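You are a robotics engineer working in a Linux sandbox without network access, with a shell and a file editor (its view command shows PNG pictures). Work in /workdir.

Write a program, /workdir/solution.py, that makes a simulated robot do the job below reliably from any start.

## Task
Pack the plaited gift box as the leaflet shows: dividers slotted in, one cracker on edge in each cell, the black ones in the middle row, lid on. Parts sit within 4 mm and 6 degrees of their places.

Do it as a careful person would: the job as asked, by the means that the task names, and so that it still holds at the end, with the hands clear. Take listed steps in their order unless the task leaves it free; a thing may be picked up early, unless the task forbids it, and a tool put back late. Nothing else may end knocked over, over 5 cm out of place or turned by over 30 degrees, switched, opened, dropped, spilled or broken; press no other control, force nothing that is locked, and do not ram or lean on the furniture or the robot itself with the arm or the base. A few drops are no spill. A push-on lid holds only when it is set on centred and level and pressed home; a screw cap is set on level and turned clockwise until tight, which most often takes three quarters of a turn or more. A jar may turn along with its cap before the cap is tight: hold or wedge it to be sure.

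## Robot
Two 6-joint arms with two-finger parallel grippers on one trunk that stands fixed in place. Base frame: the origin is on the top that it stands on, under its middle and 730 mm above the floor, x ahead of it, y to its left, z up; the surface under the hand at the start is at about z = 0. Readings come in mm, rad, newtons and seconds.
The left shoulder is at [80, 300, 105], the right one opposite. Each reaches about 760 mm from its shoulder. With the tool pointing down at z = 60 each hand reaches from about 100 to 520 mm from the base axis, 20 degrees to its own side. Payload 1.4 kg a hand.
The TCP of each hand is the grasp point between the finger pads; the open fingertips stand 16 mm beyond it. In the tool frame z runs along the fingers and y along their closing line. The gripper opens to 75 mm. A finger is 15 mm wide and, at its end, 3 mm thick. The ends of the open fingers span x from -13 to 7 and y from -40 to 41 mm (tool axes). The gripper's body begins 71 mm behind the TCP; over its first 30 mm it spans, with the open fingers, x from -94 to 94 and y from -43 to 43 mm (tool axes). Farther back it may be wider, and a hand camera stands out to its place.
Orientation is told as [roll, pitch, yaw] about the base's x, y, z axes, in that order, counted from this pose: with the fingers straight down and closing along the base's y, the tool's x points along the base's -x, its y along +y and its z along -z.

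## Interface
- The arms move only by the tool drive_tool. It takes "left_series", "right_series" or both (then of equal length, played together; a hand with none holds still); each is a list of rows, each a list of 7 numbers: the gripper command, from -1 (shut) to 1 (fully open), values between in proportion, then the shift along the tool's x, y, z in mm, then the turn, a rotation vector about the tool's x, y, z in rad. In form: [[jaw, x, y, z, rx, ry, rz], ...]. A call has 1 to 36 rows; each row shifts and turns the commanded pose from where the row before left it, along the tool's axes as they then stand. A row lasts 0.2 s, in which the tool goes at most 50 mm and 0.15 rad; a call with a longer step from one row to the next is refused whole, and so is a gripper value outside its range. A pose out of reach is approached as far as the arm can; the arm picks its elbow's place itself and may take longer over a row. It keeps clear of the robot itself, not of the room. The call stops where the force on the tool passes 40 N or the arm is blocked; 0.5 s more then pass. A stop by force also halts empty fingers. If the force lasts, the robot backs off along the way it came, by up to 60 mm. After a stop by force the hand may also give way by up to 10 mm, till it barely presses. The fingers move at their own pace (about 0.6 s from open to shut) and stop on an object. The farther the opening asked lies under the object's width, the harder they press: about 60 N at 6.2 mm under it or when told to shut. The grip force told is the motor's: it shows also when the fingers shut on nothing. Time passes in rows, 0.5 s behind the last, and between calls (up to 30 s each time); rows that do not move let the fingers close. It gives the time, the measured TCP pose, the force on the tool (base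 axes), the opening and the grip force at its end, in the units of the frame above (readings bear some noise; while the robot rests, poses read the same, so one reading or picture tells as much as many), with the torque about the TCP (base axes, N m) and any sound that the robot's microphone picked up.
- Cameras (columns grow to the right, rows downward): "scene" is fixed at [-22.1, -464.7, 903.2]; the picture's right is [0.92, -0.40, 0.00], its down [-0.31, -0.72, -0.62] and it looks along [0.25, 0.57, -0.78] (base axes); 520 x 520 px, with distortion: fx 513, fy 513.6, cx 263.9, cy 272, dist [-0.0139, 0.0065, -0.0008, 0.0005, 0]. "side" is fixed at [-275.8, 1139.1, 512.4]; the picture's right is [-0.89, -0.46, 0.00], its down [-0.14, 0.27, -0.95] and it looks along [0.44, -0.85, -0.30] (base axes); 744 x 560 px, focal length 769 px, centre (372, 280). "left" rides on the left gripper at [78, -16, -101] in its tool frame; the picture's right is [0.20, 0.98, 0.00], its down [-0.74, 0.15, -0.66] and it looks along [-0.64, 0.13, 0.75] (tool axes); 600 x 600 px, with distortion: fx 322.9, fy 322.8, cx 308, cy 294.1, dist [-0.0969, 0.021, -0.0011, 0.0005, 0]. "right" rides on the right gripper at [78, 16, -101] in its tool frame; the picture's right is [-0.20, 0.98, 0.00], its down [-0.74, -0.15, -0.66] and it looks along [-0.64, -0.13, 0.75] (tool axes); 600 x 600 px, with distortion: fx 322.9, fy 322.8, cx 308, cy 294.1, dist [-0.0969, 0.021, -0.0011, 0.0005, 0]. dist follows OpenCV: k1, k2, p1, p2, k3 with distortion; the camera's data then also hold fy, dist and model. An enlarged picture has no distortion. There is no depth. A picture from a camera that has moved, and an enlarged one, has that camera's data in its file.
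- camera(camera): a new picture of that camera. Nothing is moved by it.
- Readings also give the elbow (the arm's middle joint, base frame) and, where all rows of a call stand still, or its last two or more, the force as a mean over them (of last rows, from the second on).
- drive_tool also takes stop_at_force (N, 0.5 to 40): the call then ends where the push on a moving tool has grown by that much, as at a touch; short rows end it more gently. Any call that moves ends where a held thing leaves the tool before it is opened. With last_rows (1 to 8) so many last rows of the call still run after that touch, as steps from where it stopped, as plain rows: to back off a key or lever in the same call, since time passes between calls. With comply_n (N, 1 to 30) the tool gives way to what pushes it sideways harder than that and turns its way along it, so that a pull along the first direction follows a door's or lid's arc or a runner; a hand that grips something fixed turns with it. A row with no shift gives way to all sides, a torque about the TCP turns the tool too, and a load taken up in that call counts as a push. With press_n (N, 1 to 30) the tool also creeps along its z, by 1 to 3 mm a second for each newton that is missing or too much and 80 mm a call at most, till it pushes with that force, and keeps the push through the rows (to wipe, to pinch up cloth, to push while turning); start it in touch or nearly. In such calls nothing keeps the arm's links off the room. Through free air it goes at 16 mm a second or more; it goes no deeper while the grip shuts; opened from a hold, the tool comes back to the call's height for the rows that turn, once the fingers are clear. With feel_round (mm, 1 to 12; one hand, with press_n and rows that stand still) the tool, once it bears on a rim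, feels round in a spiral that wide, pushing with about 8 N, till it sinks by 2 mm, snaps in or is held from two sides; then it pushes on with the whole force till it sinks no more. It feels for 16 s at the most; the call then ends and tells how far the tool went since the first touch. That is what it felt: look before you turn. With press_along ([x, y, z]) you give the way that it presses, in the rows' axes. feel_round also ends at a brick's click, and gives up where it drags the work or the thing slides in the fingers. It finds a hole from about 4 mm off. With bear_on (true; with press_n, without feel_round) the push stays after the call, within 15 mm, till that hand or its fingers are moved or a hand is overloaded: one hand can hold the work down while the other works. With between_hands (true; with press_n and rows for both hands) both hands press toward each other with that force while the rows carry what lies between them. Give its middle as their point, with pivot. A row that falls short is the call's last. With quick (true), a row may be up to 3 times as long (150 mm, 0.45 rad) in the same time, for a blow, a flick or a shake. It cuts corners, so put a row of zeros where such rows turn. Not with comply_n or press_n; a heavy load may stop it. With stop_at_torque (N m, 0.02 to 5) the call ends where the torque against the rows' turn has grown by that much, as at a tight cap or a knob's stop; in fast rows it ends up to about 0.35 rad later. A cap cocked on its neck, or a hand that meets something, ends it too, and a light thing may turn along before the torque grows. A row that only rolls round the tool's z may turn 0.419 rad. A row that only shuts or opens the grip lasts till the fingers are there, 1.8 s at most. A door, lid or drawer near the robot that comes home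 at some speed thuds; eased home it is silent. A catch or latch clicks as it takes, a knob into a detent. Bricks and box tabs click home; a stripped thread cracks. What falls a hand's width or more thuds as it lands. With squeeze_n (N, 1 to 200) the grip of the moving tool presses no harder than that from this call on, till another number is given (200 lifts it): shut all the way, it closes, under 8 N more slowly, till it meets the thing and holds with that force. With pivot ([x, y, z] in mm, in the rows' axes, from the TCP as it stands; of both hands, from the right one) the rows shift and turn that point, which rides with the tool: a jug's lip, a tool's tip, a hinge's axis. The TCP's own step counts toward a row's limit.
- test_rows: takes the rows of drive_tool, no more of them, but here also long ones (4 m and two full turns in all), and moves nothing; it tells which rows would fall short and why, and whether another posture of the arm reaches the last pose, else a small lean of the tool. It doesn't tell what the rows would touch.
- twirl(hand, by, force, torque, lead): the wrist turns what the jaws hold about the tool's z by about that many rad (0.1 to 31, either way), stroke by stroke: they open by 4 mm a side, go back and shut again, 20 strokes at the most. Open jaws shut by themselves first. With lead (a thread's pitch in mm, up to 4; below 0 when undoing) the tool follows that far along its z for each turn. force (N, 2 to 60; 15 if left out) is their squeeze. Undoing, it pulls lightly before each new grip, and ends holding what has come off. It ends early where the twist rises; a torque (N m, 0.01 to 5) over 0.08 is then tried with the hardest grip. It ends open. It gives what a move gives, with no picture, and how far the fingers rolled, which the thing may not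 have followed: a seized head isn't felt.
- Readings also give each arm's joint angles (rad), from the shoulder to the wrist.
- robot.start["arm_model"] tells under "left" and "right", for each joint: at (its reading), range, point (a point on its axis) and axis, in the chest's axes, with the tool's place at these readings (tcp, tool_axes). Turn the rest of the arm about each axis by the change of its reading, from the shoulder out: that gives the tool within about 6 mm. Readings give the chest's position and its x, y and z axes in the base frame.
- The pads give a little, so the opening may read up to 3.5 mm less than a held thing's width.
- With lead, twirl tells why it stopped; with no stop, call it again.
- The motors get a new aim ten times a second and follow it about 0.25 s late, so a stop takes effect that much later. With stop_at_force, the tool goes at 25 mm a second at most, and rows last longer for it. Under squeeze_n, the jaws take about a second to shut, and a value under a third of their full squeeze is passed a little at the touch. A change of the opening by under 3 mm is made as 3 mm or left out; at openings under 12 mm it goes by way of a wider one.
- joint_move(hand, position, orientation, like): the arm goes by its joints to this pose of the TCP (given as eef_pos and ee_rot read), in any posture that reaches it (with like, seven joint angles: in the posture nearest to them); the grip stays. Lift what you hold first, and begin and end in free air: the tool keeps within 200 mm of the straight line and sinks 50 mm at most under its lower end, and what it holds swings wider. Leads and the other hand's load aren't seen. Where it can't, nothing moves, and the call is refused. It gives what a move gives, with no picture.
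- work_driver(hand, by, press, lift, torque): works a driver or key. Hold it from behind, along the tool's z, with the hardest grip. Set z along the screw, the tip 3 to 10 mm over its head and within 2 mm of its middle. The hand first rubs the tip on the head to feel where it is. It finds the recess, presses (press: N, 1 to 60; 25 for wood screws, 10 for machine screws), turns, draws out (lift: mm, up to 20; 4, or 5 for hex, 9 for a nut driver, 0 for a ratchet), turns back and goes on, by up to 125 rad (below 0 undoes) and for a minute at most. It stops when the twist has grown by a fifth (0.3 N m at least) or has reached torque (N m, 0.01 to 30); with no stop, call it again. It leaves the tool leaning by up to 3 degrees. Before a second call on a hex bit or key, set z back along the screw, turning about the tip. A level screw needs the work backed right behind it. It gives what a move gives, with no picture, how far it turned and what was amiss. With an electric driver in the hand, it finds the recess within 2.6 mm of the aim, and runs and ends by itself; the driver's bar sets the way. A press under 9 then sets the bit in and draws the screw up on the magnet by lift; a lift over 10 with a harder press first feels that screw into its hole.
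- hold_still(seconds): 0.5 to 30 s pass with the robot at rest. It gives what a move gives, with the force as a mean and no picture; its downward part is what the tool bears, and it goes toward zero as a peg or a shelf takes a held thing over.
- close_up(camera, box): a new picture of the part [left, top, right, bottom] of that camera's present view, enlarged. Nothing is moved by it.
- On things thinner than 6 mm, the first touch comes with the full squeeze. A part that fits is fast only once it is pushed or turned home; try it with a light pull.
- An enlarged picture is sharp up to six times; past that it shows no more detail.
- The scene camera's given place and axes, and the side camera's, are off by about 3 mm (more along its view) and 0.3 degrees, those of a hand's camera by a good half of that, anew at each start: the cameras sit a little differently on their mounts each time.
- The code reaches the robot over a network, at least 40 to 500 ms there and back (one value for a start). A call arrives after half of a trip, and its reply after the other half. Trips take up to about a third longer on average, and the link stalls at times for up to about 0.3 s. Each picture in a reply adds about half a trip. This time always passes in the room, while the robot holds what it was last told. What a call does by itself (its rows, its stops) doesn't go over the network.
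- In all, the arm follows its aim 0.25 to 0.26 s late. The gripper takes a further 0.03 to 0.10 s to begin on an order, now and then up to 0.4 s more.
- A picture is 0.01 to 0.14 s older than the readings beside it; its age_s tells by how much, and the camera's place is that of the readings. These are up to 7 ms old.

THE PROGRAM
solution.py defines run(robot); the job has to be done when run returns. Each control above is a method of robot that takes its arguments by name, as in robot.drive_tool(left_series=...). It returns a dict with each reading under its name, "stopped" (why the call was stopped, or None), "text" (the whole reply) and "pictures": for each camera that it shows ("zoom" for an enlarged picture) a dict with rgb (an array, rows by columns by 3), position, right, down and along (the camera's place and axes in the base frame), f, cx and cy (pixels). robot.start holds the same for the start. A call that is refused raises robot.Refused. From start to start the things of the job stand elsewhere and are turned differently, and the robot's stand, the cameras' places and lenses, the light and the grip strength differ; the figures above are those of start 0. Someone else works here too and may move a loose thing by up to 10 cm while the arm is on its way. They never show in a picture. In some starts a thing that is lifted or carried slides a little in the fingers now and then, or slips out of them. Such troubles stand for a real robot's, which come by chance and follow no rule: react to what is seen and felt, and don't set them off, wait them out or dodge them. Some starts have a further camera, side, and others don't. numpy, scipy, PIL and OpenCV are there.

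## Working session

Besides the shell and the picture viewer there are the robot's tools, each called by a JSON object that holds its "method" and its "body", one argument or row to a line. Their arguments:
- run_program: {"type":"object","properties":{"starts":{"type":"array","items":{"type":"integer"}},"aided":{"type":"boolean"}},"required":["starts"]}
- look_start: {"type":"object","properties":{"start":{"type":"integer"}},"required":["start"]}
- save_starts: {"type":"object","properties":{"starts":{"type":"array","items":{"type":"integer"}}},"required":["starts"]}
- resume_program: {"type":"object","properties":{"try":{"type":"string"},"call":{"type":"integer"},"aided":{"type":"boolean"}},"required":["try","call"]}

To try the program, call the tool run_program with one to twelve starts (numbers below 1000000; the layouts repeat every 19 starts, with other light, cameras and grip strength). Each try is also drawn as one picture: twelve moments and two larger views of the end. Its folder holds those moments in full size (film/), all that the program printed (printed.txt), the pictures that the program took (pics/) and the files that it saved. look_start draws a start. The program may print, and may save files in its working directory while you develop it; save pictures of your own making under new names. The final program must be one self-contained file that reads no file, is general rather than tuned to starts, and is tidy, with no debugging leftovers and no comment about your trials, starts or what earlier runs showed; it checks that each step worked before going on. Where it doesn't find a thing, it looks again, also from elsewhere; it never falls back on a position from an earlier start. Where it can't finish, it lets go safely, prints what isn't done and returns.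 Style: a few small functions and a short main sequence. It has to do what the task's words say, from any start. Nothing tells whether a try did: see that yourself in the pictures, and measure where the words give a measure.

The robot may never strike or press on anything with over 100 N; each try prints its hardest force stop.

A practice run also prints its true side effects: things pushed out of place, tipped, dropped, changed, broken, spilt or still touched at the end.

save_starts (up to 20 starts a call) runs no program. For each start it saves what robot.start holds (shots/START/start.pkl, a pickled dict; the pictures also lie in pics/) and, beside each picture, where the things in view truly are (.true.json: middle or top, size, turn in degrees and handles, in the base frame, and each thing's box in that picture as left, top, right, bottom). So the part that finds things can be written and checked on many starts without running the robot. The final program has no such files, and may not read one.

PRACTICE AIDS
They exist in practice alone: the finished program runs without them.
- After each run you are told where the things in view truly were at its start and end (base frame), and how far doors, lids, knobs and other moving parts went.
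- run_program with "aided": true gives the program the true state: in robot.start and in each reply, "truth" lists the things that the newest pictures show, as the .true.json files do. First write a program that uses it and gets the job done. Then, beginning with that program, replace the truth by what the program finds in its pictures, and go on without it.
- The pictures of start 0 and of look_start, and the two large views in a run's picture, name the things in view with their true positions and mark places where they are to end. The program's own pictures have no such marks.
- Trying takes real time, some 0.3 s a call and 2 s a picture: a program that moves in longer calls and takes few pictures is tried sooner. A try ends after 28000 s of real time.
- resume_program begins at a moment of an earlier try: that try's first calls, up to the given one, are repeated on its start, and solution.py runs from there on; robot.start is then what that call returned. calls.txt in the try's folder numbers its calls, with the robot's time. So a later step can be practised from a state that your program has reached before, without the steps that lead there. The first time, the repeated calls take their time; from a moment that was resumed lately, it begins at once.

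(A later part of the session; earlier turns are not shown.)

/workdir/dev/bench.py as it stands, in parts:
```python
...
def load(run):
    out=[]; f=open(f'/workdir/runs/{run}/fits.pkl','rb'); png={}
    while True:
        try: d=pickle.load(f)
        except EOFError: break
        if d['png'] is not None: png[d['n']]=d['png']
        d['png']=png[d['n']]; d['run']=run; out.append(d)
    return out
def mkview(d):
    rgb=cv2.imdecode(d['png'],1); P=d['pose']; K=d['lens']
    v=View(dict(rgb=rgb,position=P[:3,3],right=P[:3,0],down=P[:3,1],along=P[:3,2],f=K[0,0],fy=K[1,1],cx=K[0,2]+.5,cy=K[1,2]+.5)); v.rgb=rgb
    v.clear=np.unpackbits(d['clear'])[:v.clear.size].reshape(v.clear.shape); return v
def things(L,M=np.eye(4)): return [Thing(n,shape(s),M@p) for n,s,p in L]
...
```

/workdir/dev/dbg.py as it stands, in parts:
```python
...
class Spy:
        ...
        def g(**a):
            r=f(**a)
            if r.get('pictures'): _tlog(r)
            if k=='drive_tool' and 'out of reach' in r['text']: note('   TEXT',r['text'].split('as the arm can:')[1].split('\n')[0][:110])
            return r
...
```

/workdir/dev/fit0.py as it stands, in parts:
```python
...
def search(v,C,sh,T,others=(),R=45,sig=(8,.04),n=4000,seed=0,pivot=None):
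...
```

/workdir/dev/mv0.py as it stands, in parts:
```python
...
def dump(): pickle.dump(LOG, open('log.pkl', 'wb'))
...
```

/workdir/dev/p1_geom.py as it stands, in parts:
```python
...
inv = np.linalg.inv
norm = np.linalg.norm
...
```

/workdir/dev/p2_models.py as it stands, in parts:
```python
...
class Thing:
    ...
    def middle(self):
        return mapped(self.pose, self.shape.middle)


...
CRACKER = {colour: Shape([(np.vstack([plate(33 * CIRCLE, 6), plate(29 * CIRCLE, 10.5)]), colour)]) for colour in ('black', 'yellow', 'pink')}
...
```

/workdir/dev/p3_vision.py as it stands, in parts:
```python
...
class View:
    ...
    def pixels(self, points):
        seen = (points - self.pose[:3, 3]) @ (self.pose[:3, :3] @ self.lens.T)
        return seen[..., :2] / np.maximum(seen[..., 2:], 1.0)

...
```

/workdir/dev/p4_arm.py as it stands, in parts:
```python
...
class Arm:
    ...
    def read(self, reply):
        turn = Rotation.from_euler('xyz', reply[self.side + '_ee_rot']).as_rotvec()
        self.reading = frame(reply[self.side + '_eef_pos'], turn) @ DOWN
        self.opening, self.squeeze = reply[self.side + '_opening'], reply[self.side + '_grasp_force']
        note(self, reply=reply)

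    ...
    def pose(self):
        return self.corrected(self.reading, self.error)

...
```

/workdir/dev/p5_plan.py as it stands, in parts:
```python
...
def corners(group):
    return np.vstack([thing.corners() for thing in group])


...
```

```bash
cd /workdir; cat > dev/an20.py <<'EOF'
import re,sys,glob,numpy as np
np.set_printoptions(precision=1,suppress=True,linewidth=200)
rows=[]
num=lambda s:np.array([float(v) for v in re.findall(r'-?\d+\.?\d*',s)])
for run in sorted(sum([glob.glob('/workdir/runs/%s_start*'%a) for a in sys.argv[1:]],[])):
    S={}; cur=None; P=[]
    for l in open(run+'/log.txt'):
        if l.startswith('== '):
            w=l.split(); cur=dict(name=w[1],arm=w[2],ax=num(l.split('[')[1].split(']')[0]),run=run[-12:],again=0,T=[],src=num(l.split('[')[2].split(']')[0]))
        if l.startswith('TROUBLE lid'): break
        if l.startswith('AGAIN') and cur: cur['again']+=1
        if l.startswith('ERR') and cur: cur['err']=num(l.split('[')[1].split(']')[0])
        if l.startswith('GRIP') and cur: cur['grip']=num(l.split('[')[1].split(']')[0])
        if l.startswith('      T '):
            for n,x,y,z,a,t in re.findall(r'(\w+)\((-?\d+),(-?\d+),(-?\d+)\)y(-?\d+) t(\d+)',l):
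                x,y,z=int(x),int(y),int(z)
                if abs(x)<55 and abs(y)<70: S[(n,int(np.sign(y)) if n in('black','yellow','pink') else int(np.sign(x)) if n=='long' else 0)]=np.array((x,y,z,int(a),int(t)))
        if l.startswith('FOUND') and cur and 'err' in cur and 'est' not in cur and cur['name'] in('black','yellow','pink'):
            cur['est']=num(l.split(' at [')[1].split(']')[0]); k=(cur['name'],int(np.sign(cur['est'][1])))
            if k in S:
                c=np.mean([S[q][:2] for q in S if q[0] in('long','short','box')],0); goal=np.array([dict(black=0,yellow=35,pink=-35)[k[0]],40.25*k[1]])
                cur.update(k=k,goal=goal,first=S[k][:2]-c-goal,e=cur['est'][:2]-goal); P.append(cur)
    if not P: continue
    c=np.mean([S[q][:2] for q in S if q[0] in('long','short','box')],0)
    for p in P:
        p['last']=[q for q in P if q['k']==p['k']][-1] is p; p['final']=S[p['k']][:2]-c-p['goal']; p['nth']=[id(q) for q in P if q['k']==p['k']].index(id(p))
    rows+=P
F=np.array([p['first'] for p in rows]); E=np.array([p['e'] for p in rows]); L=np.array([p['last'] for p in rows]); Z=np.array([p['final'] for p in rows]); N=np.array([p['nth'] for p in rows])
print(len(rows),'first sd',F[N==0].std(0),'mean',F[N==0].mean(0),'est-true sd',(E-F).std(0),'mean',(E-F).mean(0),'re-picked',(~L).sum())
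print('final sd',Z[L].std(0),'drift sd',(Z-F)[L].std(0),'n>3',(np.hypot(*Z[L].T)>3).sum(),'n>3.5',(np.hypot(*Z[L].T)>3.5).sum(),'n>4',(np.hypot(*Z[L].T)>4).sum(),'of',L.sum())
for arm in('left','right'):
  for sg in(-1,1):
    for side in(-1,1):
        X=np.array([p['first'] for p in rows if p['arm']==arm and np.sign(p['ax'][0])==sg and p['k'][1]==side and p['nth']==0])
        if len(X): print(arm,sg,side,len(X),X.mean(0),X.std(0))
for p in rows:
    if p['last'] and np.hypot(*p['final'])>2.9: print(p['run'],p['k'],p['arm'],'nth',p['nth'],'again',p['again'],'first',p['first'],'est',p['e'],'final',p['final'],'err',p['err'][:3],'grip',p['grip'][:3])
EOF
python3 dev/an20.py 061 069 071
```

```text
203 first sd [1.  1.6] mean [-0.2 -0. ] est-true sd [1.2 1.1] mean [0.6 0. ] re-picked 11
final sd [1.  1.4] drift sd [0.3 0.3] n>3 16 n>3.5 8 n>4 2 of 192
left -1 1 3 [ 0.6 -1.6] [0.6 0.7]
left 1 -1 12 [-0.1 -0.1] [1.  1.5]
left 1 1 48 [-0.1 -0.4] [0.9 1.4]
right -1 -1 41 [0.1 0.6] [1.  1.6]
right -1 1 44 [-0.3 -0.4] [1.2 1.8]
right 1 -1 39 [-0.6  0.3] [1.  1.4]
right 1 1 1 [-2.  -0.5] [0. 0.]
061_start171 ('yellow', -1) left nth 0 again 0 first [-1.8  3.5] est [1.2 1.5] final [-1.8  3.5] err [-1.1 -0.5 -1.2] grip [ 0.4 -0.  -0.8]
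061_start177 ('yellow', -1) right nth 0 again 0 first [-0.2  3. ] est [2.6 1.1] final [-0.2  3. ] err [0.4 0.6 1.5] grip [ 0.5 -0.3 -1.5]
069_start124 ('yellow', -1) right nth 0 again 2 first [0.5 3. ] est [1.1 1.5] final [0.5 3. ] err [-0.9 -0.8  2.8] grip [-1.2  0.7 -0.4]
069_start321 ('black', 1) right nth 0 again 0 first [ 0.5 -3. ] est [ 1.  -1.8] final [ 0.5 -3. ] err [0.3 0.3 0.7] grip [-3.4  0.7 -4.7]
069_start321 ('yellow', -1) right nth 0 again 0 first [-1.5 -3.5] est [ 1.7 -2.9] final [-1.5 -3.5] err [ 0.2 -0.2  1.3] grip [ 0.1 -0.9  0.7]
069_start327 ('black', 1) right nth 0 again 2 first [ 0.2 -4.8] est [-1.  -3.1] final [ 0.5 -4.5] err [ 1.1 -0.2  0.3] grip [-1.3  0.4 -1. ]
069_start332 ('pink', 1) right nth 0 again 0 first [-4.5 -2.2] est [-2.5 -1.9] final [-3.5 -2.2] err [ 0.5 -1.1 -0.1] grip [-1.5 -0.8 -3. ]
069_start340 ('pink', 1) left nth 0 again 0 first [-2.5 -3. ] est [-1.7 -1. ] final [-2.5 -3. ] err [-0.4 -0.6 -0.7] grip [-0.   0.4  1. ]
069_start341 ('black', 1) right nth 0 again 0 first [-0.5 -3.2] est [ 1.  -3.1] final [-0.5 -3.2] err [ 1.   0.1 -0.9] grip [ 0.7  0.2 -0.6]
071_start402 ('yellow', -1) right nth 0 again 0 first [-1.  -2.8] est [-1.2 -2.9] final [-1.2 -2.8] err [-0.8  0.9 -0.1] grip [ 0.3 -0.1  0.1]
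071_start403 ('yellow', -1) right nth 1 again 0 first [2.8 1.5] est [2.8 0. ] final [2.8 1.5] err [0.5 0.4 0.6] grip [-0.1 -0.6 -0.7]
071_start403 ('pink', -1) right nth 0 again 0 first [-0.2  3.5] est [0.4 1. ] final [-0.2  3.5] err [ 0.2 -0.7  0.3] grip [-0.2 -0.1 -0.5]
071_start405 ('pink', -1) right nth 0 again 0 first [-0.5 -2.8] est [-0.2 -0.5] final [-0.5 -3.5] err [ 0.9  0.4 -0.4] grip [0.3 0.7 0.1]
071_start406 ('yellow', -1) right nth 0 again 1 first [-3.5 -0.5] est [-3.2 -1. ] final [-3.5 -0.2] err [-0.4  0.2  5.7] grip [-0.6  0.3 -0.4]
071_start409 ('black', 1) right nth 1 again 1 first [2.  2.2] est [2.4 1. ] final [2.  2.2] err [ 0.5 -0.3  3.5] grip [ 6.4 -0.7 -2.3]
071_start410 ('yellow', 1) right nth 0 again 5 first [2.8 2.2] est [3.7 0. ] final [2.2 2.5] err [-1.   0.6  2.7] grip [-0.5 -0.8 -0.7]
```

```bash
cd /workdir; cat >> dev/an20.py <<'EOF'
print('residuals')
import collections
for key in (lambda p:p['name'],lambda p:(p['arm'],p['k'][1]),lambda p:(p['name'],p['k'][1],p['arm']),lambda p:(p['name'],int(np.sign(p['yaw'])),int(np.sign(p['src'][1])))):
    G=collections.defaultdict(list)
    for p in rows:
        if p['nth']==0: G[key(p)].append(np.r_[p['e']-p['first'],p['first']])
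    for k in sorted(G):
        if len(G[k])>4: print(k,len(G[k]),np.mean(G[k],0),np.std(G[k],0))
    print()
print(np.polyfit(F[:,0],E[:,0],1),np.polyfit(F[:,1],E[:,1],1))
EOF
sed -i "s/cur.update(k=k,/cur.update(k=k,yaw=S[k][3],/" dev/an20.py; python3 dev/an20.py 061 069 071 | awk '/residuals/{f=1} f'; ls runs/071_start403/h*.jpg | head -40 | tr '\n' ' ' | sed 's/runs.071_start403.//g'
```

```text
residuals
black 64 [ 0.5  0.5 -0.1  0. ] [1.  0.9 0.9 1.7]
pink 64 [ 0.3 -0.1 -0.2  0. ] [1.  1.  1.1 1.4]
yellow 64 [ 1.  -0.3 -0.3 -0.1] [1.4 1.2 1.1 1.7]

('left', -1) 12 [ 1.2 -0.4 -0.1 -0.1] [1.2 1.  1.  1.5]
('left', 1) 51 [ 0.9  0.5 -0.1 -0.4] [0.6 1.1 0.9 1.4]
('right', -1) 84 [ 0.3 -0.1 -0.2  0.4] [1.2 1.  1.  1.5]
('right', 1) 45 [ 0.8 -0.  -0.3 -0.4] [1.5 1.1 1.3 1.7]

('black', -1, 'right') 32 [ 0.4  0.4 -0.1  0.7] [1.1 0.8 1.  1.1]
('black', 1, 'left') 14 [ 0.6  0.9  0.1 -0.2] [0.4 0.6 0.8 1.4]
('black', 1, 'right') 18 [ 0.5  0.5 -0.4 -0.9] [1.  1.1 0.9 2.1]
('pink', -1, 'left') 10 [ 0.7 -0.1  0.1 -0.3] [0.8 1.  0.9 1. ]
('pink', -1, 'right') 22 [-0.3 -0.4 -0.3  0.6] [1.  1.  0.9 1.5]
('pink', 1, 'left') 24 [ 0.8  0.2 -0.2 -0.2] [0.6 1.  0.9 1.4]
('pink', 1, 'right') 8 [ 0.  -0.2 -0.8 -0.3] [1.5 0.8 1.7 0.9]
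('yellow', -1, 'right') 30 [ 0.5 -0.3 -0.4  0.1] [1.2 1.  1.1 1.7]
('yellow', 1, 'left') 13 [ 1.3  0.5 -0.1 -1.1] [0.7 1.5 0.9 1.1]
('yellow', 1, 'right') 19 [ 1.4 -0.5 -0.1  0. ] [1.6 0.9 1.3 1.5]

('black', -1, -1) 20 [0.7 0.6 0.3 0.8] [1.  0.8 0.9 1.2]
('black', -1, 1) 29 [ 0.7  0.8 -0.2 -0.6] [0.8 0.9 0.9 1.9]
('black', 1, -1) 14 [-0.3 -0.1 -0.7  0.4] [0.9 0.7 0.9 1. ]
('pink', -1, -1) 24 [ 0.3 -0.3 -0.   0.1] [0.9 1.  0.8 1.4]
('pink', -1, 1) 29 [ 0.8  0.2 -0.3 -0.3] [0.7 1.  1.2 1.4]
('pink', 1, -1) 10 [-1.  -0.3 -0.6  0.8] [1.1 0.7 1.  1. ]
('yellow', -1, -1) 17 [ 1.4 -0.9 -0.4  0.5] [1.1 1.1 1.1 2.1]
('yellow', -1, 1) 30 [ 1.6 -0.2 -0.1 -0.6] [1.2 1.3 1.1 1.5]
('yellow', 1, -1) 17 [-0.4  0.2 -0.5 -0.1] [0.9 0.5 1.2 1.2]

[0.8 0.6] [0.8 0. ]
h108.jpg h110.jpg h112.jpg h139.jpg h141.jpg h143.jpg h170.jpg h172.jpg h174.jpg h183.jpg h184.jpg h185.jpg h187.jpg h189.jpg h191.jpg h222.jpg h224.jpg h226.jpg h235.jpg h236.jpg h237.jpg h239.jpg h241.jpg h243.jpg h271.jpg h273.jpg h275.jpg h302.jpg h304.jpg h306.jpg h333.jpg h335.jpg h337.jpg 
```

```bash
cd /workdir; grep "FOUND pink" runs/071_start403/log.txt | cut -c1-150; cat > /tmp/v.py <<'EOF'
from bench import *
import sys
def recs(run):
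    f=open(run+'/finds.pkl','rb'); out=[]
    while True:
        try: out.append(pickle.load(f))
        except EOFError: return out
rowsI=[]
for run,name,idx in (('071_start403','pink',-2),('071_start410','yellow',0),('069_start327','black',0)):
    r=[r for r in recs('/workdir/runs/'+run) if r['name']==name][idx]; ims=[]
    part=things([r['part']])[0]
    for d in r['views']:
        v=mkview(d); px=v.pixels(part.corners()); c=px.mean(0); h=np.ptp(px,axis=0).max()*0.6
        M=np.array([[250/h,0,250-c[0]*250/h],[0,250/h,250-c[1]*250/h]]); im=cv2.warpAffine(cv2.imdecode(d['png'],1)[:,:,::-1].copy(),M,(500,500),flags=cv2.INTER_CUBIC)
        for p in (px@M[:,:2].T+M[:,2]): cv2.circle(im,(int(p[0]),int(p[1])),2,(0,255,0),-1)
        ims.append(im); print(run,d['png'].shape,v.clear.shape,h,v.pose[:3,3]-part.middle())
    rowsI.append(np.hstack(ims))
cv2.imwrite('/workdir/pics/a.png',np.vstack(rowsI))
EOF
cd dev; PYTHONPATH=.:$PYTHONPATH python3 /tmp/v.py
```

```text
FOUND pink h[302, 304, 306] in box at [-35.2  41.6  43.4] z-row [ -0.  -0. 100.] true-est [0.6 0.2 0.6] y0 t90 | pi0.57 pi-0.04 pi0.08 bo0.50
FOUND pink h[333, 335, 337] in pink at [-34.6 -39.3  44.2] z-row [ -0.   6. 100.] true-est [-2.3 -0.4 -0.2] y0 t90 | pi0.49 pi-0.05 pi0.03 bo0.41
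071_start403 (527111,) (600, 600) 98.55970132225447 [ -1.21   8.51 244.89]
071_start403 (590221,) (600, 600) 78.82035913723256 [ -93.65 -185.61  129.44]
071_start403 (563442,) (600, 600) 64.15277622078601 [ 109.71 -176.89  117.9 ]
071_start410 (551364,) (600, 600) 88.80932525020923 [-92.36 -33.18 226.29]
071_start410 (557705,) (600, 600) 87.55333825622054 [  10.45 -216.9   118.91]
071_start410 (569700,) (600, 600) 54.053085048661416 [-217.45   -7.23  124.3 ]
069_start327 (591149,) (600, 600) 90.2532131797921 [  3.85  -6.03 246.77]
069_start327 (650068,) (600, 600) 79.14425499356071 [-179.82 -115.49  123.08]
069_start327 (631989,) (600, 600) 67.9213485984945 [ 111.75 -176.92  119.62]
```

View /workdir/pics/a.png

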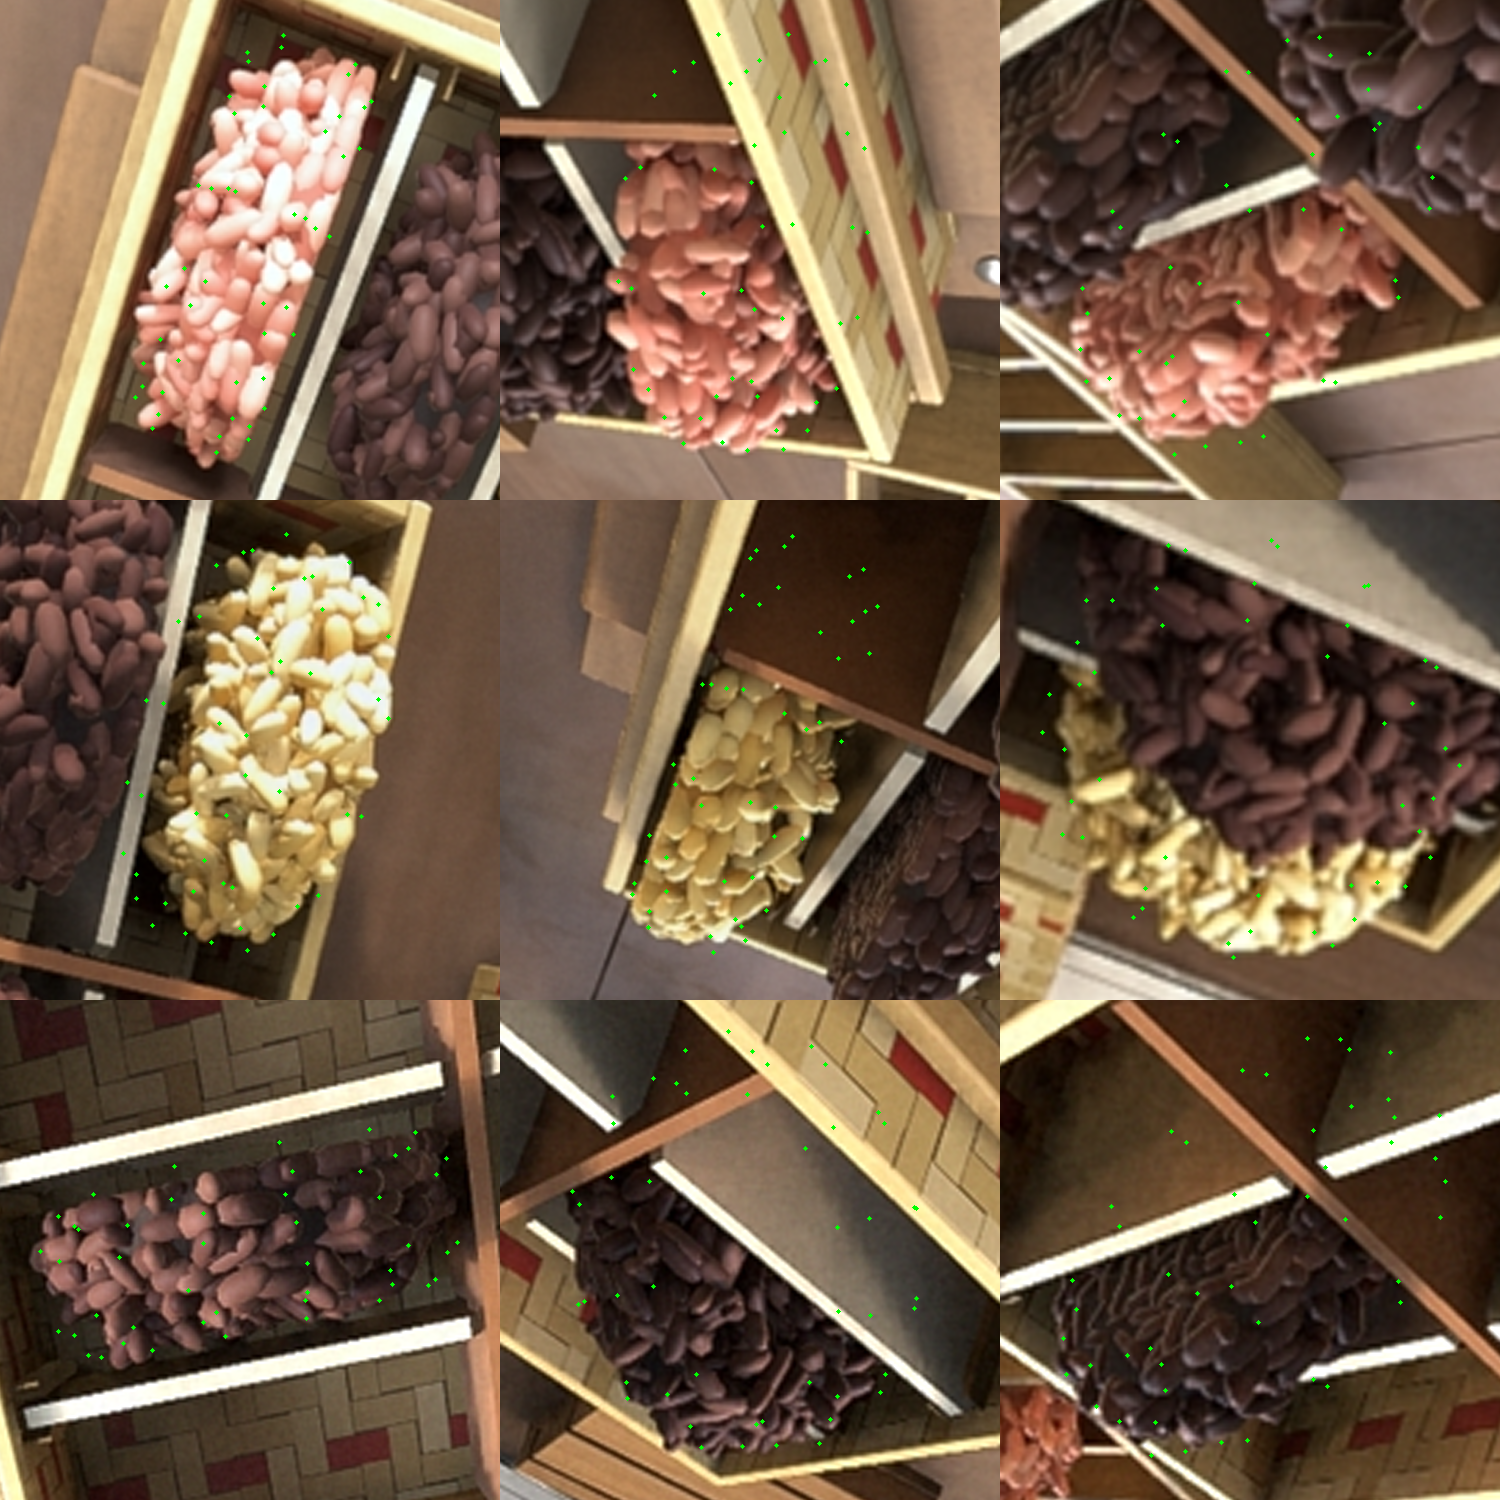

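```bash
cd /workdir; grep "^==\|GRIP\|^ERR\|^OPEN\|FOUND" runs/071_start403/log.txt | tail -75 | head -42 | cut -c1-130; cat dev/an2.py | head -40
```

```text
ERR 14 [-0.2  0.2  0.9  0.1  0.2 -0.1] true-est [-1.7 -0.   2.1] y-1 t90
OPEN true-est [-1.9  0.7  2.1] y-1 t90
ERR 8 [-1.   0.5  0.9  0.2  0.1 -0. ] true-est [-1.9  0.7  2.1] y-1 t90
OPEN true-est [-2.2  0.3  1.6] y-1 t90
ERR 3 [ 0.3 -0.1 -1.6 -0.2 -0.1 -0.2] true-est [-2.2  0.3  1.6] y-1 t90
OPEN true-est [-1.4  0.2  2.1] y0 t90
ERR -1 [ 0.5 -0.   0.9 -0.1 -0.2  0. ] true-est [-1.4  0.2  2.1] y0 t90
FOUND pink h[302, 304, 306] in box at [-35.2  41.6  43.4] z-row [ -0.  -0. 100.] true-est [0.6 0.2 0.6] y0 t90 | pi0.57 pi-0.04 pi
== pink right True [-0.2  0.  -1. ] 43 [ 259.7 -230.4   38.5] [0. 0. 1.]
GRIP [-0.2 -0.1 -0.5 -0.3  0.1 -0.2] mount [-0.8 -1.9 -1.5] 228
OPEN true-est [-1.6  0.3  2.7] y-1 t92
OPEN true-est [-2.2 -0.   2.9] y0 t91
ERR 72 [-0.2  1.9  1.1  0.   0.  -0. ] true-est [-2.2 -0.   2.9] y0 t91
OPEN true-est [-2.2 -0.3  2. ] y0 t90
ERR 65 [ 0.8  1.2 -3.  -0.2 -0.4 -0. ] true-est [-2.2 -0.3  2. ] y0 t90
OPEN true-est [-1.8  0.3  2.4] y0 t90
ERR 59 [ 1.4  0.5 -1.3 -0.2 -0.4 -0.1] true-est [-1.8  0.3  2.4] y0 t90
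OPEN true-est [-2.   0.2  2.1] y0 t91
ERR 54 [-1.4 -0.3 -0.1  0.1  0.3 -0. ] true-est [-2.   0.2  2.1] y0 t91
OPEN true-est [-1.4 -0.7  4. ] y0 t90
ERR 50 [-0.9 -0.4  0.  -0.2 -0.2  0.4] true-est [-1.4 -0.7  4. ] y0 t90
OPEN true-est [-1.9 -0.1  3.6] y0 t90
ERR 46 [-0.5 -1.  -0.6 -0.  -0.2  0.2] true-est [-1.9 -0.1  3.6] y0 t90
OPEN true-est [-1.4 -0.1  3.2] y0 t90
ERR 42 [-0.  -0.1 -0.2 -0.1 -0.2  0. ] true-est [-1.4 -0.1  3.2] y0 t90
OPEN true-est [-1.6 -0.1  3.6] y0 t91
ERR 38 [ 0.3 -0.  -0.6 -0.1 -0.2 -0. ] true-est [-1.6 -0.1  3.6] y0 t91
OPEN true-est [-1.4 -0.2  4.1] y0 t91
ERR 34 [ 0.1  0.  -0.1  0.2 -0.2 -0. ] true-est [-1.4 -0.2  4.1] y0 t91
OPEN true-est [-1.3 -0.2  3.7] y0 t91
ERR 27 [ 0.9  1.   0.3 -0.  -0.2 -0.2] true-est [-1.3 -0.2  3.7] y0 t91
OPEN true-est [-1.7  0.2  3.2] y0 t91
ERR 20 [ 1.3  0.7  0.8  0.3 -0.2 -0.2] true-est [-1.7  0.2  3.2] y0 t91
OPEN true-est [-2.  -0.2  3. ] y0 t91
ERR 14 [-0.4  1.1  2.   0.2  0.4 -0.2] true-est [-2.  -0.2  3. ] y0 t91
OPEN true-est [-1.9  0.6  3.4] y0 t91
ERR 8 [ 0.5  0.3  1.6  0.5  0.4 -0.2] true-est [-1.9  0.6  3.4] y0 t91
OPEN true-est [-1.6  0.7  3.2] y0 t90
ERR 3 [ 0.2 -0.8 -0.2  0.1  0.3  0.2] true-est [-1.6  0.7  3.2] y0 t90
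OPEN true-est [-2.6  0.6  2.7] y0 t90
ERR -1 [ 0.2 -0.7  0.3 -0.2  0.1  0.2] true-est [-2.6  0.6  2.7] y0 t90
FOUND pink h[333, 335, 337] in pink at [-34.6 -39.3  44.2] z-row [ -0.   6. 100.] true-est [-2.3 -0.4 -0.2] y0 t90 | pi0.49 pi-0.0
from bench import *
import re,glob
num=lambda s:np.array([float(x) for x in s.split()])
R=[]
for fn in sorted(sum([glob.glob(f'/workdir/runs/{p}/log.txt') for p in sys.argv[1:]],[])):
    run=fn.split('/')[-2]; txt=open(fn).read()
    if 'true-est' not in txt: continue
    F={}; f=open(fn.replace('log.txt','fits.pkl'),'rb')
    while True:
        try: d=pickle.load(f)
        except EOFError: break
        d['png']=None; F.setdefault(d['n'],d)
    for s in txt.split('\n== ')[1:]:
        L=s.split('\n'); name,side=L[0].split()[:2]
        if name not in CRACKER: continue
        E=[(i,l) for i,l in enumerate(L) if l.startswith('ERR') and 'true-est' in l]
        if len(E)<10 or not E[-1][1].startswith('ERR 0'): continue
        te=np.array([num(re.search(r'true-est \[(.*?)\]',l).group(1)) for _,l in E]); i=E[-1][0]
        n=int([l for l in L[:i] if l.startswith('   fit')][-1].split()[1]); d=F[n]
        P=[p for nm,_,p in d['others'] if nm==name and norm(p[:2,3]-d['group'][0][2][:2,3])<90]
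        if len(P)!=1: continue
        P=P[0]; cam=mapped(inv(P),d['pose'][:3,3]); sg=np.sign(cam[0]); ang=np.degrees(np.arctan2(abs(cam[0]),cam[2]))
        g=[j for j,l in enumerate(L) if l.startswith('GRIP')]
        if not g: continue
        gr=num(re.search(r'\[(.*?)\]',L[g[0]]).group(1)); src=[l for l in L[:g[0]] if l.startswith('   fit')][-1].split()[2]
        est=num(re.search(r'\[(.*?)\]',E[-1][1]).group(1))
        R.append((run,name,side,src,sg*te[:5,0].mean(),sg*te[-4:,0].mean(),te[-4:,1].mean(),te[:5,2].mean(),te[-2:,2].mean(),sg*est[0],est[2],ang,gr[0],gr[2],np.sign((d['pose'][:3,3]-P[:3,3])@(P[:3,3]-d['group'][0][2][:3,3])*1.0)))
pickle.dump(R,open('/tmp/R.pkl','wb'))
A=np.array([r[4:] for r in R]); print(len(R),'cols: xhigh xlow y zhigh zlow estx estz ang gx gz outer'); print(A.mean(0)); print(A.std(0)); print(np.corrcoef(A.T)[1])
for key in (1,2,3):
    for v in sorted({r[key] for r in R}): a=np.array([r[4:] for r in R if r[key]==v]); print(v,len(a),a[:,:5].mean(0),a[:,:5].std(0))
for lo,hi in((0,15),(15,30),(30,42),(42,50),(50,90)):
    a=A[(A[:,7]>=lo)&(A[:,7]<hi)]
    if len(a): print(lo,len(a),a[:,:5].mean(0),a[:,:5].std(0))
```

```bash
cd /workdir/dev; sed -i "s/startswith('ERR 0')/startswith('ERR -1')/" an2.py; time PYTHONPATH=.:$PYTHONPATH python3 an2.py '069*' '071*'
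```

```text
135 cols: xhigh xlow y zhigh zlow estx estz ang gx gz outer
[-0.22 -0.34  0.07  0.68  0.57  0.    0.78 42.38 -0.14 -0.22  0.73]
[1.21 1.27 0.6  1.49 1.47 0.49 1.19 4.81 0.98 1.2  0.68]
[ 0.92  1.   -0.1  -0.01  0.08 -0.01 -0.16  0.14 -0.12 -0.02 -0.19]
black 44 [-0.01 -0.16  0.12  0.87  0.69] [1.09 1.21 0.51 1.09 1.18]
pink 44 [-0.56 -0.72  0.11  0.65  0.65] [1.21 1.19 0.64 1.67 1.71]
yellow 47 [-0.1  -0.16 -0.01  0.53  0.37] [1.25 1.33 0.64 1.61 1.45]
left 43 [-0.93 -1.04 -0.16  0.58  0.47] [1.14 1.17 0.49 1.39 1.21]
right 92 [ 0.11 -0.01  0.18  0.73  0.61] [1.1  1.18 0.62 1.53 1.57]
box 7 [-0.8  -0.89 -0.05 -1.02 -0.89] [1.51 1.66 0.52 1.83 1.85]
stand 128 [-0.19 -0.31  0.08  0.78  0.65] [1.19 1.24 0.61 1.41 1.4 ]
0 1 [-0.92 -2.05  0.12 -1.84 -1.85] [0. 0. 0. 0. 0.]
30 99 [-0.22 -0.38  0.12  0.61  0.52] [1.22 1.24 0.6  1.51 1.51]
42 23 [-0.11 -0.29 -0.06  0.86  0.62] [1.13 1.22 0.66 1.54 1.42]
50 12 [-0.37  0.06 -0.02  1.14  1.06] [1.33 1.5  0.53 0.88 0.89]
real	0m3.528s
user	0m1.444s
sys	0m2.081s
```

```bash
cd /workdir/dev; cat > /tmp/a.py <<'EOF'
import pickle,numpy as np,collections
np.set_printoptions(precision=1,suppress=True,linewidth=200)
R=[r for r in pickle.load(open('/tmp/R.pkl','rb')) if r[3]=='stand']; G=collections.defaultdict(list)
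for r in R: G[(r[0][-3:],r[2])].append(r)
w=[];pairs=[]
for k,L in G.items():
    x=np.array([(r[4]+r[5])/2 for r in L]); z=np.array([r[8] for r in L]); print(k,''.join(r[1][0] for r in L),x,z)
    if len(x)>1: w+=list((x-x.mean())*np.sqrt(len(x)/(len(x)-1)))
print(np.std(w),np.std([(r[4]+r[5])/2 for r in R]))
EOF
python3 /tmp/a.py
```

```text
('124', 'right') bbyy [-1.6 -1.4 -0.4 -1.7] [0.1 0.5 1.4 0.1]
('124', 'left') pp [-1.3 -1.9] [-0.8 -0.2]
('320', 'right') bbyp [-0.3 -0.4 -0.5 -1.3] [ 0.9  0.7  1.5 -4.8]
('320', 'left') yp [-0.2  1.1] [ 0.7 -3. ]
('321', 'right') bby [2.6 2.3 1.9] [0.3 0.3 1.4]
('321', 'left') ypp [-1.5 -0.2 -1.4] [0.8 0.4 1.9]
('322', 'right') bbyp [ 0.7  0.8 -0.6  0.3] [ 0.6  1.2 -2.   0.5]
('322', 'left') yp [-1.  -0.8] [ 0.1 -3.8]
('325', 'left') bp [-1.7 -1.6] [1.7 0.1]
('325', 'right') byyp [-0.3  1.5  0.2 -1.3] [-2.5  0.8  2.2  0.1]
('326', 'left') bp [-1.2 -1.3] [1.5 1.2]
('326', 'right') byyp [0.  0.8 1.1 0.9] [ 0.1  1.3 -0.5  2.5]
('327', 'right') bbyp [ 1.9 -1.5 -0.7  0.4] [ 1.3 -1.6  1.8  1.4]
('327', 'left') yp [-0.9 -0.1] [0.3 0.1]
('332', 'left') b [-1.4] [1.4]
('332', 'right') byypp [0.4 1.5 1.6 1.9 0.2] [0.4 0.5 2.5 1.8 3.4]
('340', 'right') bby [ 0.2 -0.5 -0.4] [0.2 1.3 1.5]
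('340', 'left') ypp [-2.8 -2.6 -1.8] [1.6 0.9 2.3]
('341', 'right') bbyp [ 1.8  0.9 -0.1  0.3] [1.1 0.1 0.7 2.5]
('341', 'left') yp [-1.3 -1.2] [-0.2  1.2]
('400', 'left') bpp [-0.2 -0.9 -1.2] [0.8 0.8 0.9]
('400', 'right') by [ 0.6 -0.1] [ 0.9 -1.4]
('401', 'left') bp [1.2 1.9] [1.2 1.3]
('401', 'right') byp [-0.9  0.4 -0.6] [1.4 1.4 2.2]
('402', 'left') bp [-1.4 -1.1] [1.1 0. ]
('402', 'right') byyp [0.7 2.7 2.4 1.1] [-0.1  0.1 -0.2  2.9]
('403', 'right') bbpp [-0.1  0.1 -2.  -2. ] [3.4 1.5 1.9 3. ]
('403', 'left') y [-0.3] [0.7]
('404', 'right') bbyypp [ 0.6  0.1  0.6 -0.4  0.7 -0.9] [0.9 0.4 0.3 0.4 1.8 1.4]
('405', 'right') bbyypp [ 0.4 -0.9  0.9 -1.8  0.6 -2.5] [1.1 0.7 1.5 0.6 0.6 2.5]
('406', 'left') bp [-1.6 -1.7] [-1.6  1.3]
('406', 'right') byyp [ 0.3  0.4 -0.1 -1.3] [ 0.9  1.2 -5.1 -1.1]
('407', 'left') byp [-1.7 -0.4 -1.7] [1.2 0.2 1.2]
('407', 'right') byp [ 1.5 -1.1  0.6] [ 0.9 -3.  -1.4]
('408', 'left') b [-1.] [1.4]
('408', 'right') byypp [ 0.9 -0.4  0.2 -0.9  0.4] [2.  0.5 0.1 0.6 2.7]
('409', 'right') byy [-1.8  0.4 -0.1] [-0.2  0.1  1. ]
('409', 'left') pp [-2.3 -1.8] [0.2 0.8]
('410', 'right') bbyyp [-0.6 -0.5 -0.2 -1.5 -0.5] [1.2 1.8 1.8 0.3 0.1]
('410', 'left') p [1.1] [-0.3]
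('411', 'left') bp [ 0.7 -0. ] [ 1.  -0.3]
('411', 'right') byyp [-0.6  0.9 -0.2 -1.5] [ 2.4  1.1  2.2 -1.9]
0.797324603820506 1.1857788101997564
```

```bash
cd /workdir/dev; cat > an21.py <<'EOF'
from bench import *
import re,glob
num=lambda s:np.array([float(x) for x in s.split()])
R=[]
for fn in sorted(sum([glob.glob(f'/workdir/runs/{p}/log.txt') for p in sys.argv[1:]],[])):
    run=fn.split('/')[-2]; txt=open(fn).read()
    F={}; f=open(fn.replace('log.txt','fits.pkl'),'rb')
    while True:
        try: d=pickle.load(f)
        except EOFError: break
        d['png']=None; F.setdefault(d['n'],d)
    for s in txt.split('\n== ')[1:]:
        L=s.split('\n'); name,side=L[0].split()[:2]
        if name not in CRACKER or 'TROUBLE' in s.split('FOUND')[0]: continue
        E=[(i,l) for i,l in enumerate(L) if l.startswith('ERR') and 'true-est' in l]
        if len(E)<10 or not E[-1][1].startswith('ERR -1'): continue
        i=E[-1][0]; te=num(re.search(r'true-est \[(.*?)\]',E[-1][1]).group(1)); est=num(re.search(r'\[(.*?)\]',E[-1][1]).group(1))
        n=int([l for l in L[:i] if l.startswith('   fit')][-1].split()[1]); d=F[n]; box=d['group'][0][2]
        P=[p for nm,_,p in d['others'] if nm==name and norm(p[:2,3]-box[:2,3])<90]; cam=d['pose'][:3,3]
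        P=min(P,key=lambda p:abs(abs(p[1,3]-cam[1])-100)) if len(P)==1 else P[0] if False else None
        if P is None: continue
        before=P[:3,:3]@(te+est[:3]*(1,1,0)); 
        goal=np.array([dict(black=0,yellow=35,pink=-35)[name],40.25*np.sign(P[1,3]-box[1,3])])
        T=[tuple(map(int,m)) for l in L[:[j for j,l in enumerate(L) if l.startswith('FOUND')][0]] if l.startswith('      T ') for m in re.findall(name+r'\((-?\d+),(-?\d+),(-?\d+)\)',l)]
        T=[t for t in T if norm(t[:2]-goal)<10]
        if not T: continue
        sg=np.sign(cam[1]-P[1,3]); after=T[-1][:2]-goal
        R.append((sg*before[1],sg*(after[1]-before[1]),after[0]-before[0],te[2]+est[2]-1,s.count('AGAIN'),run[-3:],name))
A=np.array([r[:5] for r in R],float); print(len(A),A.mean(0),A.std(0))
for lo,hi in((-9,-1),(-1,0),(0,1),(1,2),(2,9)):
    a=A[(A[:,3]>=lo)&(A[:,3]<hi)]
    if len(a): print(lo,len(a),a.mean(0),a.std(0))
print([(r[5],r[6],np.round(r[:5],1).tolist()) for r in R if abs(r[1])>1.6 or abs(r[2])>1.8])
EOF
PYTHONPATH=.:$PYTHONPATH python3 an21.py '069*' '071*'
```

```text
135 [-0.36  0.3   0.28  0.3   0.18] [1.36 1.11 0.95 0.98 0.58]
-9 11 [ 0.1   0.11  0.54 -1.53  0.18] [1.15 1.18 0.76 0.6  0.39]
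-1 28 [-0.12  0.42  0.08 -0.49  0.21] [1.51 1.41 0.99 0.31 0.41]
0 51 [-0.51  0.16  0.18  0.2   0.12] [1.25 0.95 0.84 0.29 0.38]
1 34 [-0.34  0.37  0.53  1.09  0.09] [1.45 1.12 1.07 0.18 0.37]
2 11 [-0.85  0.6   0.26  2.2   0.64] [1.08 0.68 0.89 0.36 1.49]
[('124', 'yellow', [-0.7, 1.0, -2.0, 1.0, 0.0]), ('320', 'yellow', [-0.2, 2.9, -1.0, 1.6, 0.0]), ('320', 'pink', [-1.2, 1.0, -2.0, -0.4, 0.0]), ('321', 'yellow', [1.8, 2.9, -0.8, 1.3, 0.0]), ('321', 'pink', [-0.1, -2.1, -0.1, 0.7, 0.0]), ('322', 'black', [1.2, 2.1, -0.8, -0.6, 0.0]), ('325', 'yellow', [1.4, 1.8, -0.2, 1.0, 2.0]), ('326', 'black', [-1.3, 0.0, 2.1, 1.0, 0.0]), ('326', 'yellow', [-0.9, 0.2, 2.2, 0.0, 1.0]), ('332', 'black', [-1.2, -1.1, 2.2, 1.0, 0.0]), ('340', 'black', [-0.3, 1.0, 2.3, 0.5, 0.0]), ('340', 'yellow', [-1.0, 0.7, 2.3, 2.0, 0.0]), ('341', 'yellow', [-0.4, 2.1, 0.8, -0.1, 0.0]), ('341', 'pink', [-0.6, 1.9, 1.1, 0.4, 0.0]), ('400', 'yellow', [-0.2, -3.1, 0.1, -3.3, 0.0]), ('400', 'pink', [-0.3, -1.9, 0.1, 1.0, 0.0]), ('401', 'yellow', [1.3, 1.0, 3.0, 1.0, 0.0]), ('403', 'yellow', [0.9, 4.9, 1.2, -0.1, 0.0]), ('403', 'yellow', [-1.1, 0.9, 2.2, 1.0, 0.0]), ('404', 'black', [-0.7, 1.9, 0.8, 0.0, 0.0]), ('404', 'pink', [0.1, 1.2, 1.8, 1.0, 0.0]), ('405', 'yellow', [0.9, -0.1, 2.1, 1.0, 0.0]), ('406', 'yellow', [0.4, 1.4, -2.3, -0.9, 1.0]), ('406', 'pink', [-2.0, 1.7, -0.3, -0.7, 0.0]), ('408', 'pink', [-0.9, 2.2, -0.3, 0.3, 0.0]), ('409', 'black', [-2.3, 2.0, 0.7, -0.1, 0.0]), ('411', 'black', [-0.3, 2.0, -0.1, 1.0, 0.0])]
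```

```bash
cd /workdir/dev; cat > an22.py <<'EOF'
from bench import *
import re,glob
num=lambda s:np.array([float(x) for x in s.split()])
C=[]
for fn in sorted(sum([glob.glob(f'/workdir/runs/{p}/log.txt') for p in sys.argv[1:]],[])):
    run=fn.split('/')[-2]; txt=open(fn).read(); F={}
    for d in load(run): F.setdefault(d['n'],d)
    for s in txt.split('\n== ')[1:]:
        L=s.split('\n'); name,side=L[0].split()[:2]
        if name not in CRACKER or 'TROUBLE' in s.split('FOUND')[0]: continue
        E=[(i,l) for i,l in enumerate(L) if l.startswith('ERR') and 'true-est' in l]; g=[j for j,l in enumerate(L) if l.startswith('GRIP')]
        if len(E)<10 or not g: continue
        last=lambda i:F[int([l for l in L[:i] if l.startswith('   fit')][-1].split()[1])]
        d0=last(g[0])
        if d0['group'][0][0]!='stand': continue
        src=num(L[0].split('[')[2].split(']')[0]); P0=min((p for nm,_,p in d0['group'] if nm==name),key=lambda p:norm(p[:3,3]-src))
        rec=dict(run=run[-3:],name=name,side=side,d0=d0,P0=P0,later=[])
        for i,l in (E[1],E[-1]):
            d=last(i); box=d['group'][0][2]; P=[p for nm,_,p in d['others'] if nm==name and norm(p[:2,3]-box[:2,3])<90]
            if len(P)==1: rec['later'].append((d,P[0],num(re.search(r'true-est \[(.*?)\]',l).group(1))))
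        rec['te']=np.array([num(re.search(r'true-est \[(.*?)\]',l).group(1)) for _,l in E]).mean(0)
        if len(rec['later'])==2: C.append(rec)
pickle.dump(C,open('/tmp/track.pkl','wb')); print(len(C))
rows=[]
for r in C[:60:10]:
    ims=[]
    for k,(d,P) in enumerate([(r['d0'],r['P0'])]+[l[:2] for l in r['later']]):
        v=mkview(d); cam=inv(d['M'])@v.pose if k==0 else v.pose; rel=inv(cam)@P
        if k==0: c=rel[:3,3]/rel[2,3]
        K=np.array([[560,0,200-560*c[0]],[0,560,200-560*c[1]],[0,0,1]]); ims.append(cv2.warpPerspective(cv2.imdecode(d['png'],1)[:,:,::-1].copy(),K@inv(v.lens),(400,400),flags=cv2.INTER_CUBIC)); print(rel[:3,3],end=' ')
    print(r['run'],r['te']); rows.append(np.vstack(ims))
cv2.imwrite('/workdir/pics/a.png',np.hstack(rows[:4]))
EOF
PYTHONPATH=.:$PYTHONPATH python3 an22.py '069*' '071*'
```

```text
128
[ -0.73 -30.55 151.01] [ -1.08 -33.42 151.2 ] [ -1.08 -33.42 151.04] 124 [-1.75  0.66  0.28]
[  1.93 -28.24 153.76] [  2.8 -26.6 153.7] [  2.58 -26.83 153.13] 320 [-1.13 -0.33 -4.18]
[  1.   -31.63 152.36] [  1.41 -30.99 151.87] [  0.98 -30.88 152.22] 322 [ 0.99 -0.2   0.25]
[ -0.33 -30.59 152.2 ] [ -1.15 -29.65 151.96] [ -1.   -29.82 151.79] 326 [ 1.18 -0.59  1.64]
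[ -0.85 -28.4  152.2 ] [ -3.06 -27.1  151.17] [ -2.7  -27.36 151.25] 327 [ 0.13 -0.18  0.37]
[  3.46 -29.88 153.31] [  4.1  -28.51 152.19] [  4.09 -28.61 152.12] 340 [ 2.84 -0.03  1.25]
```

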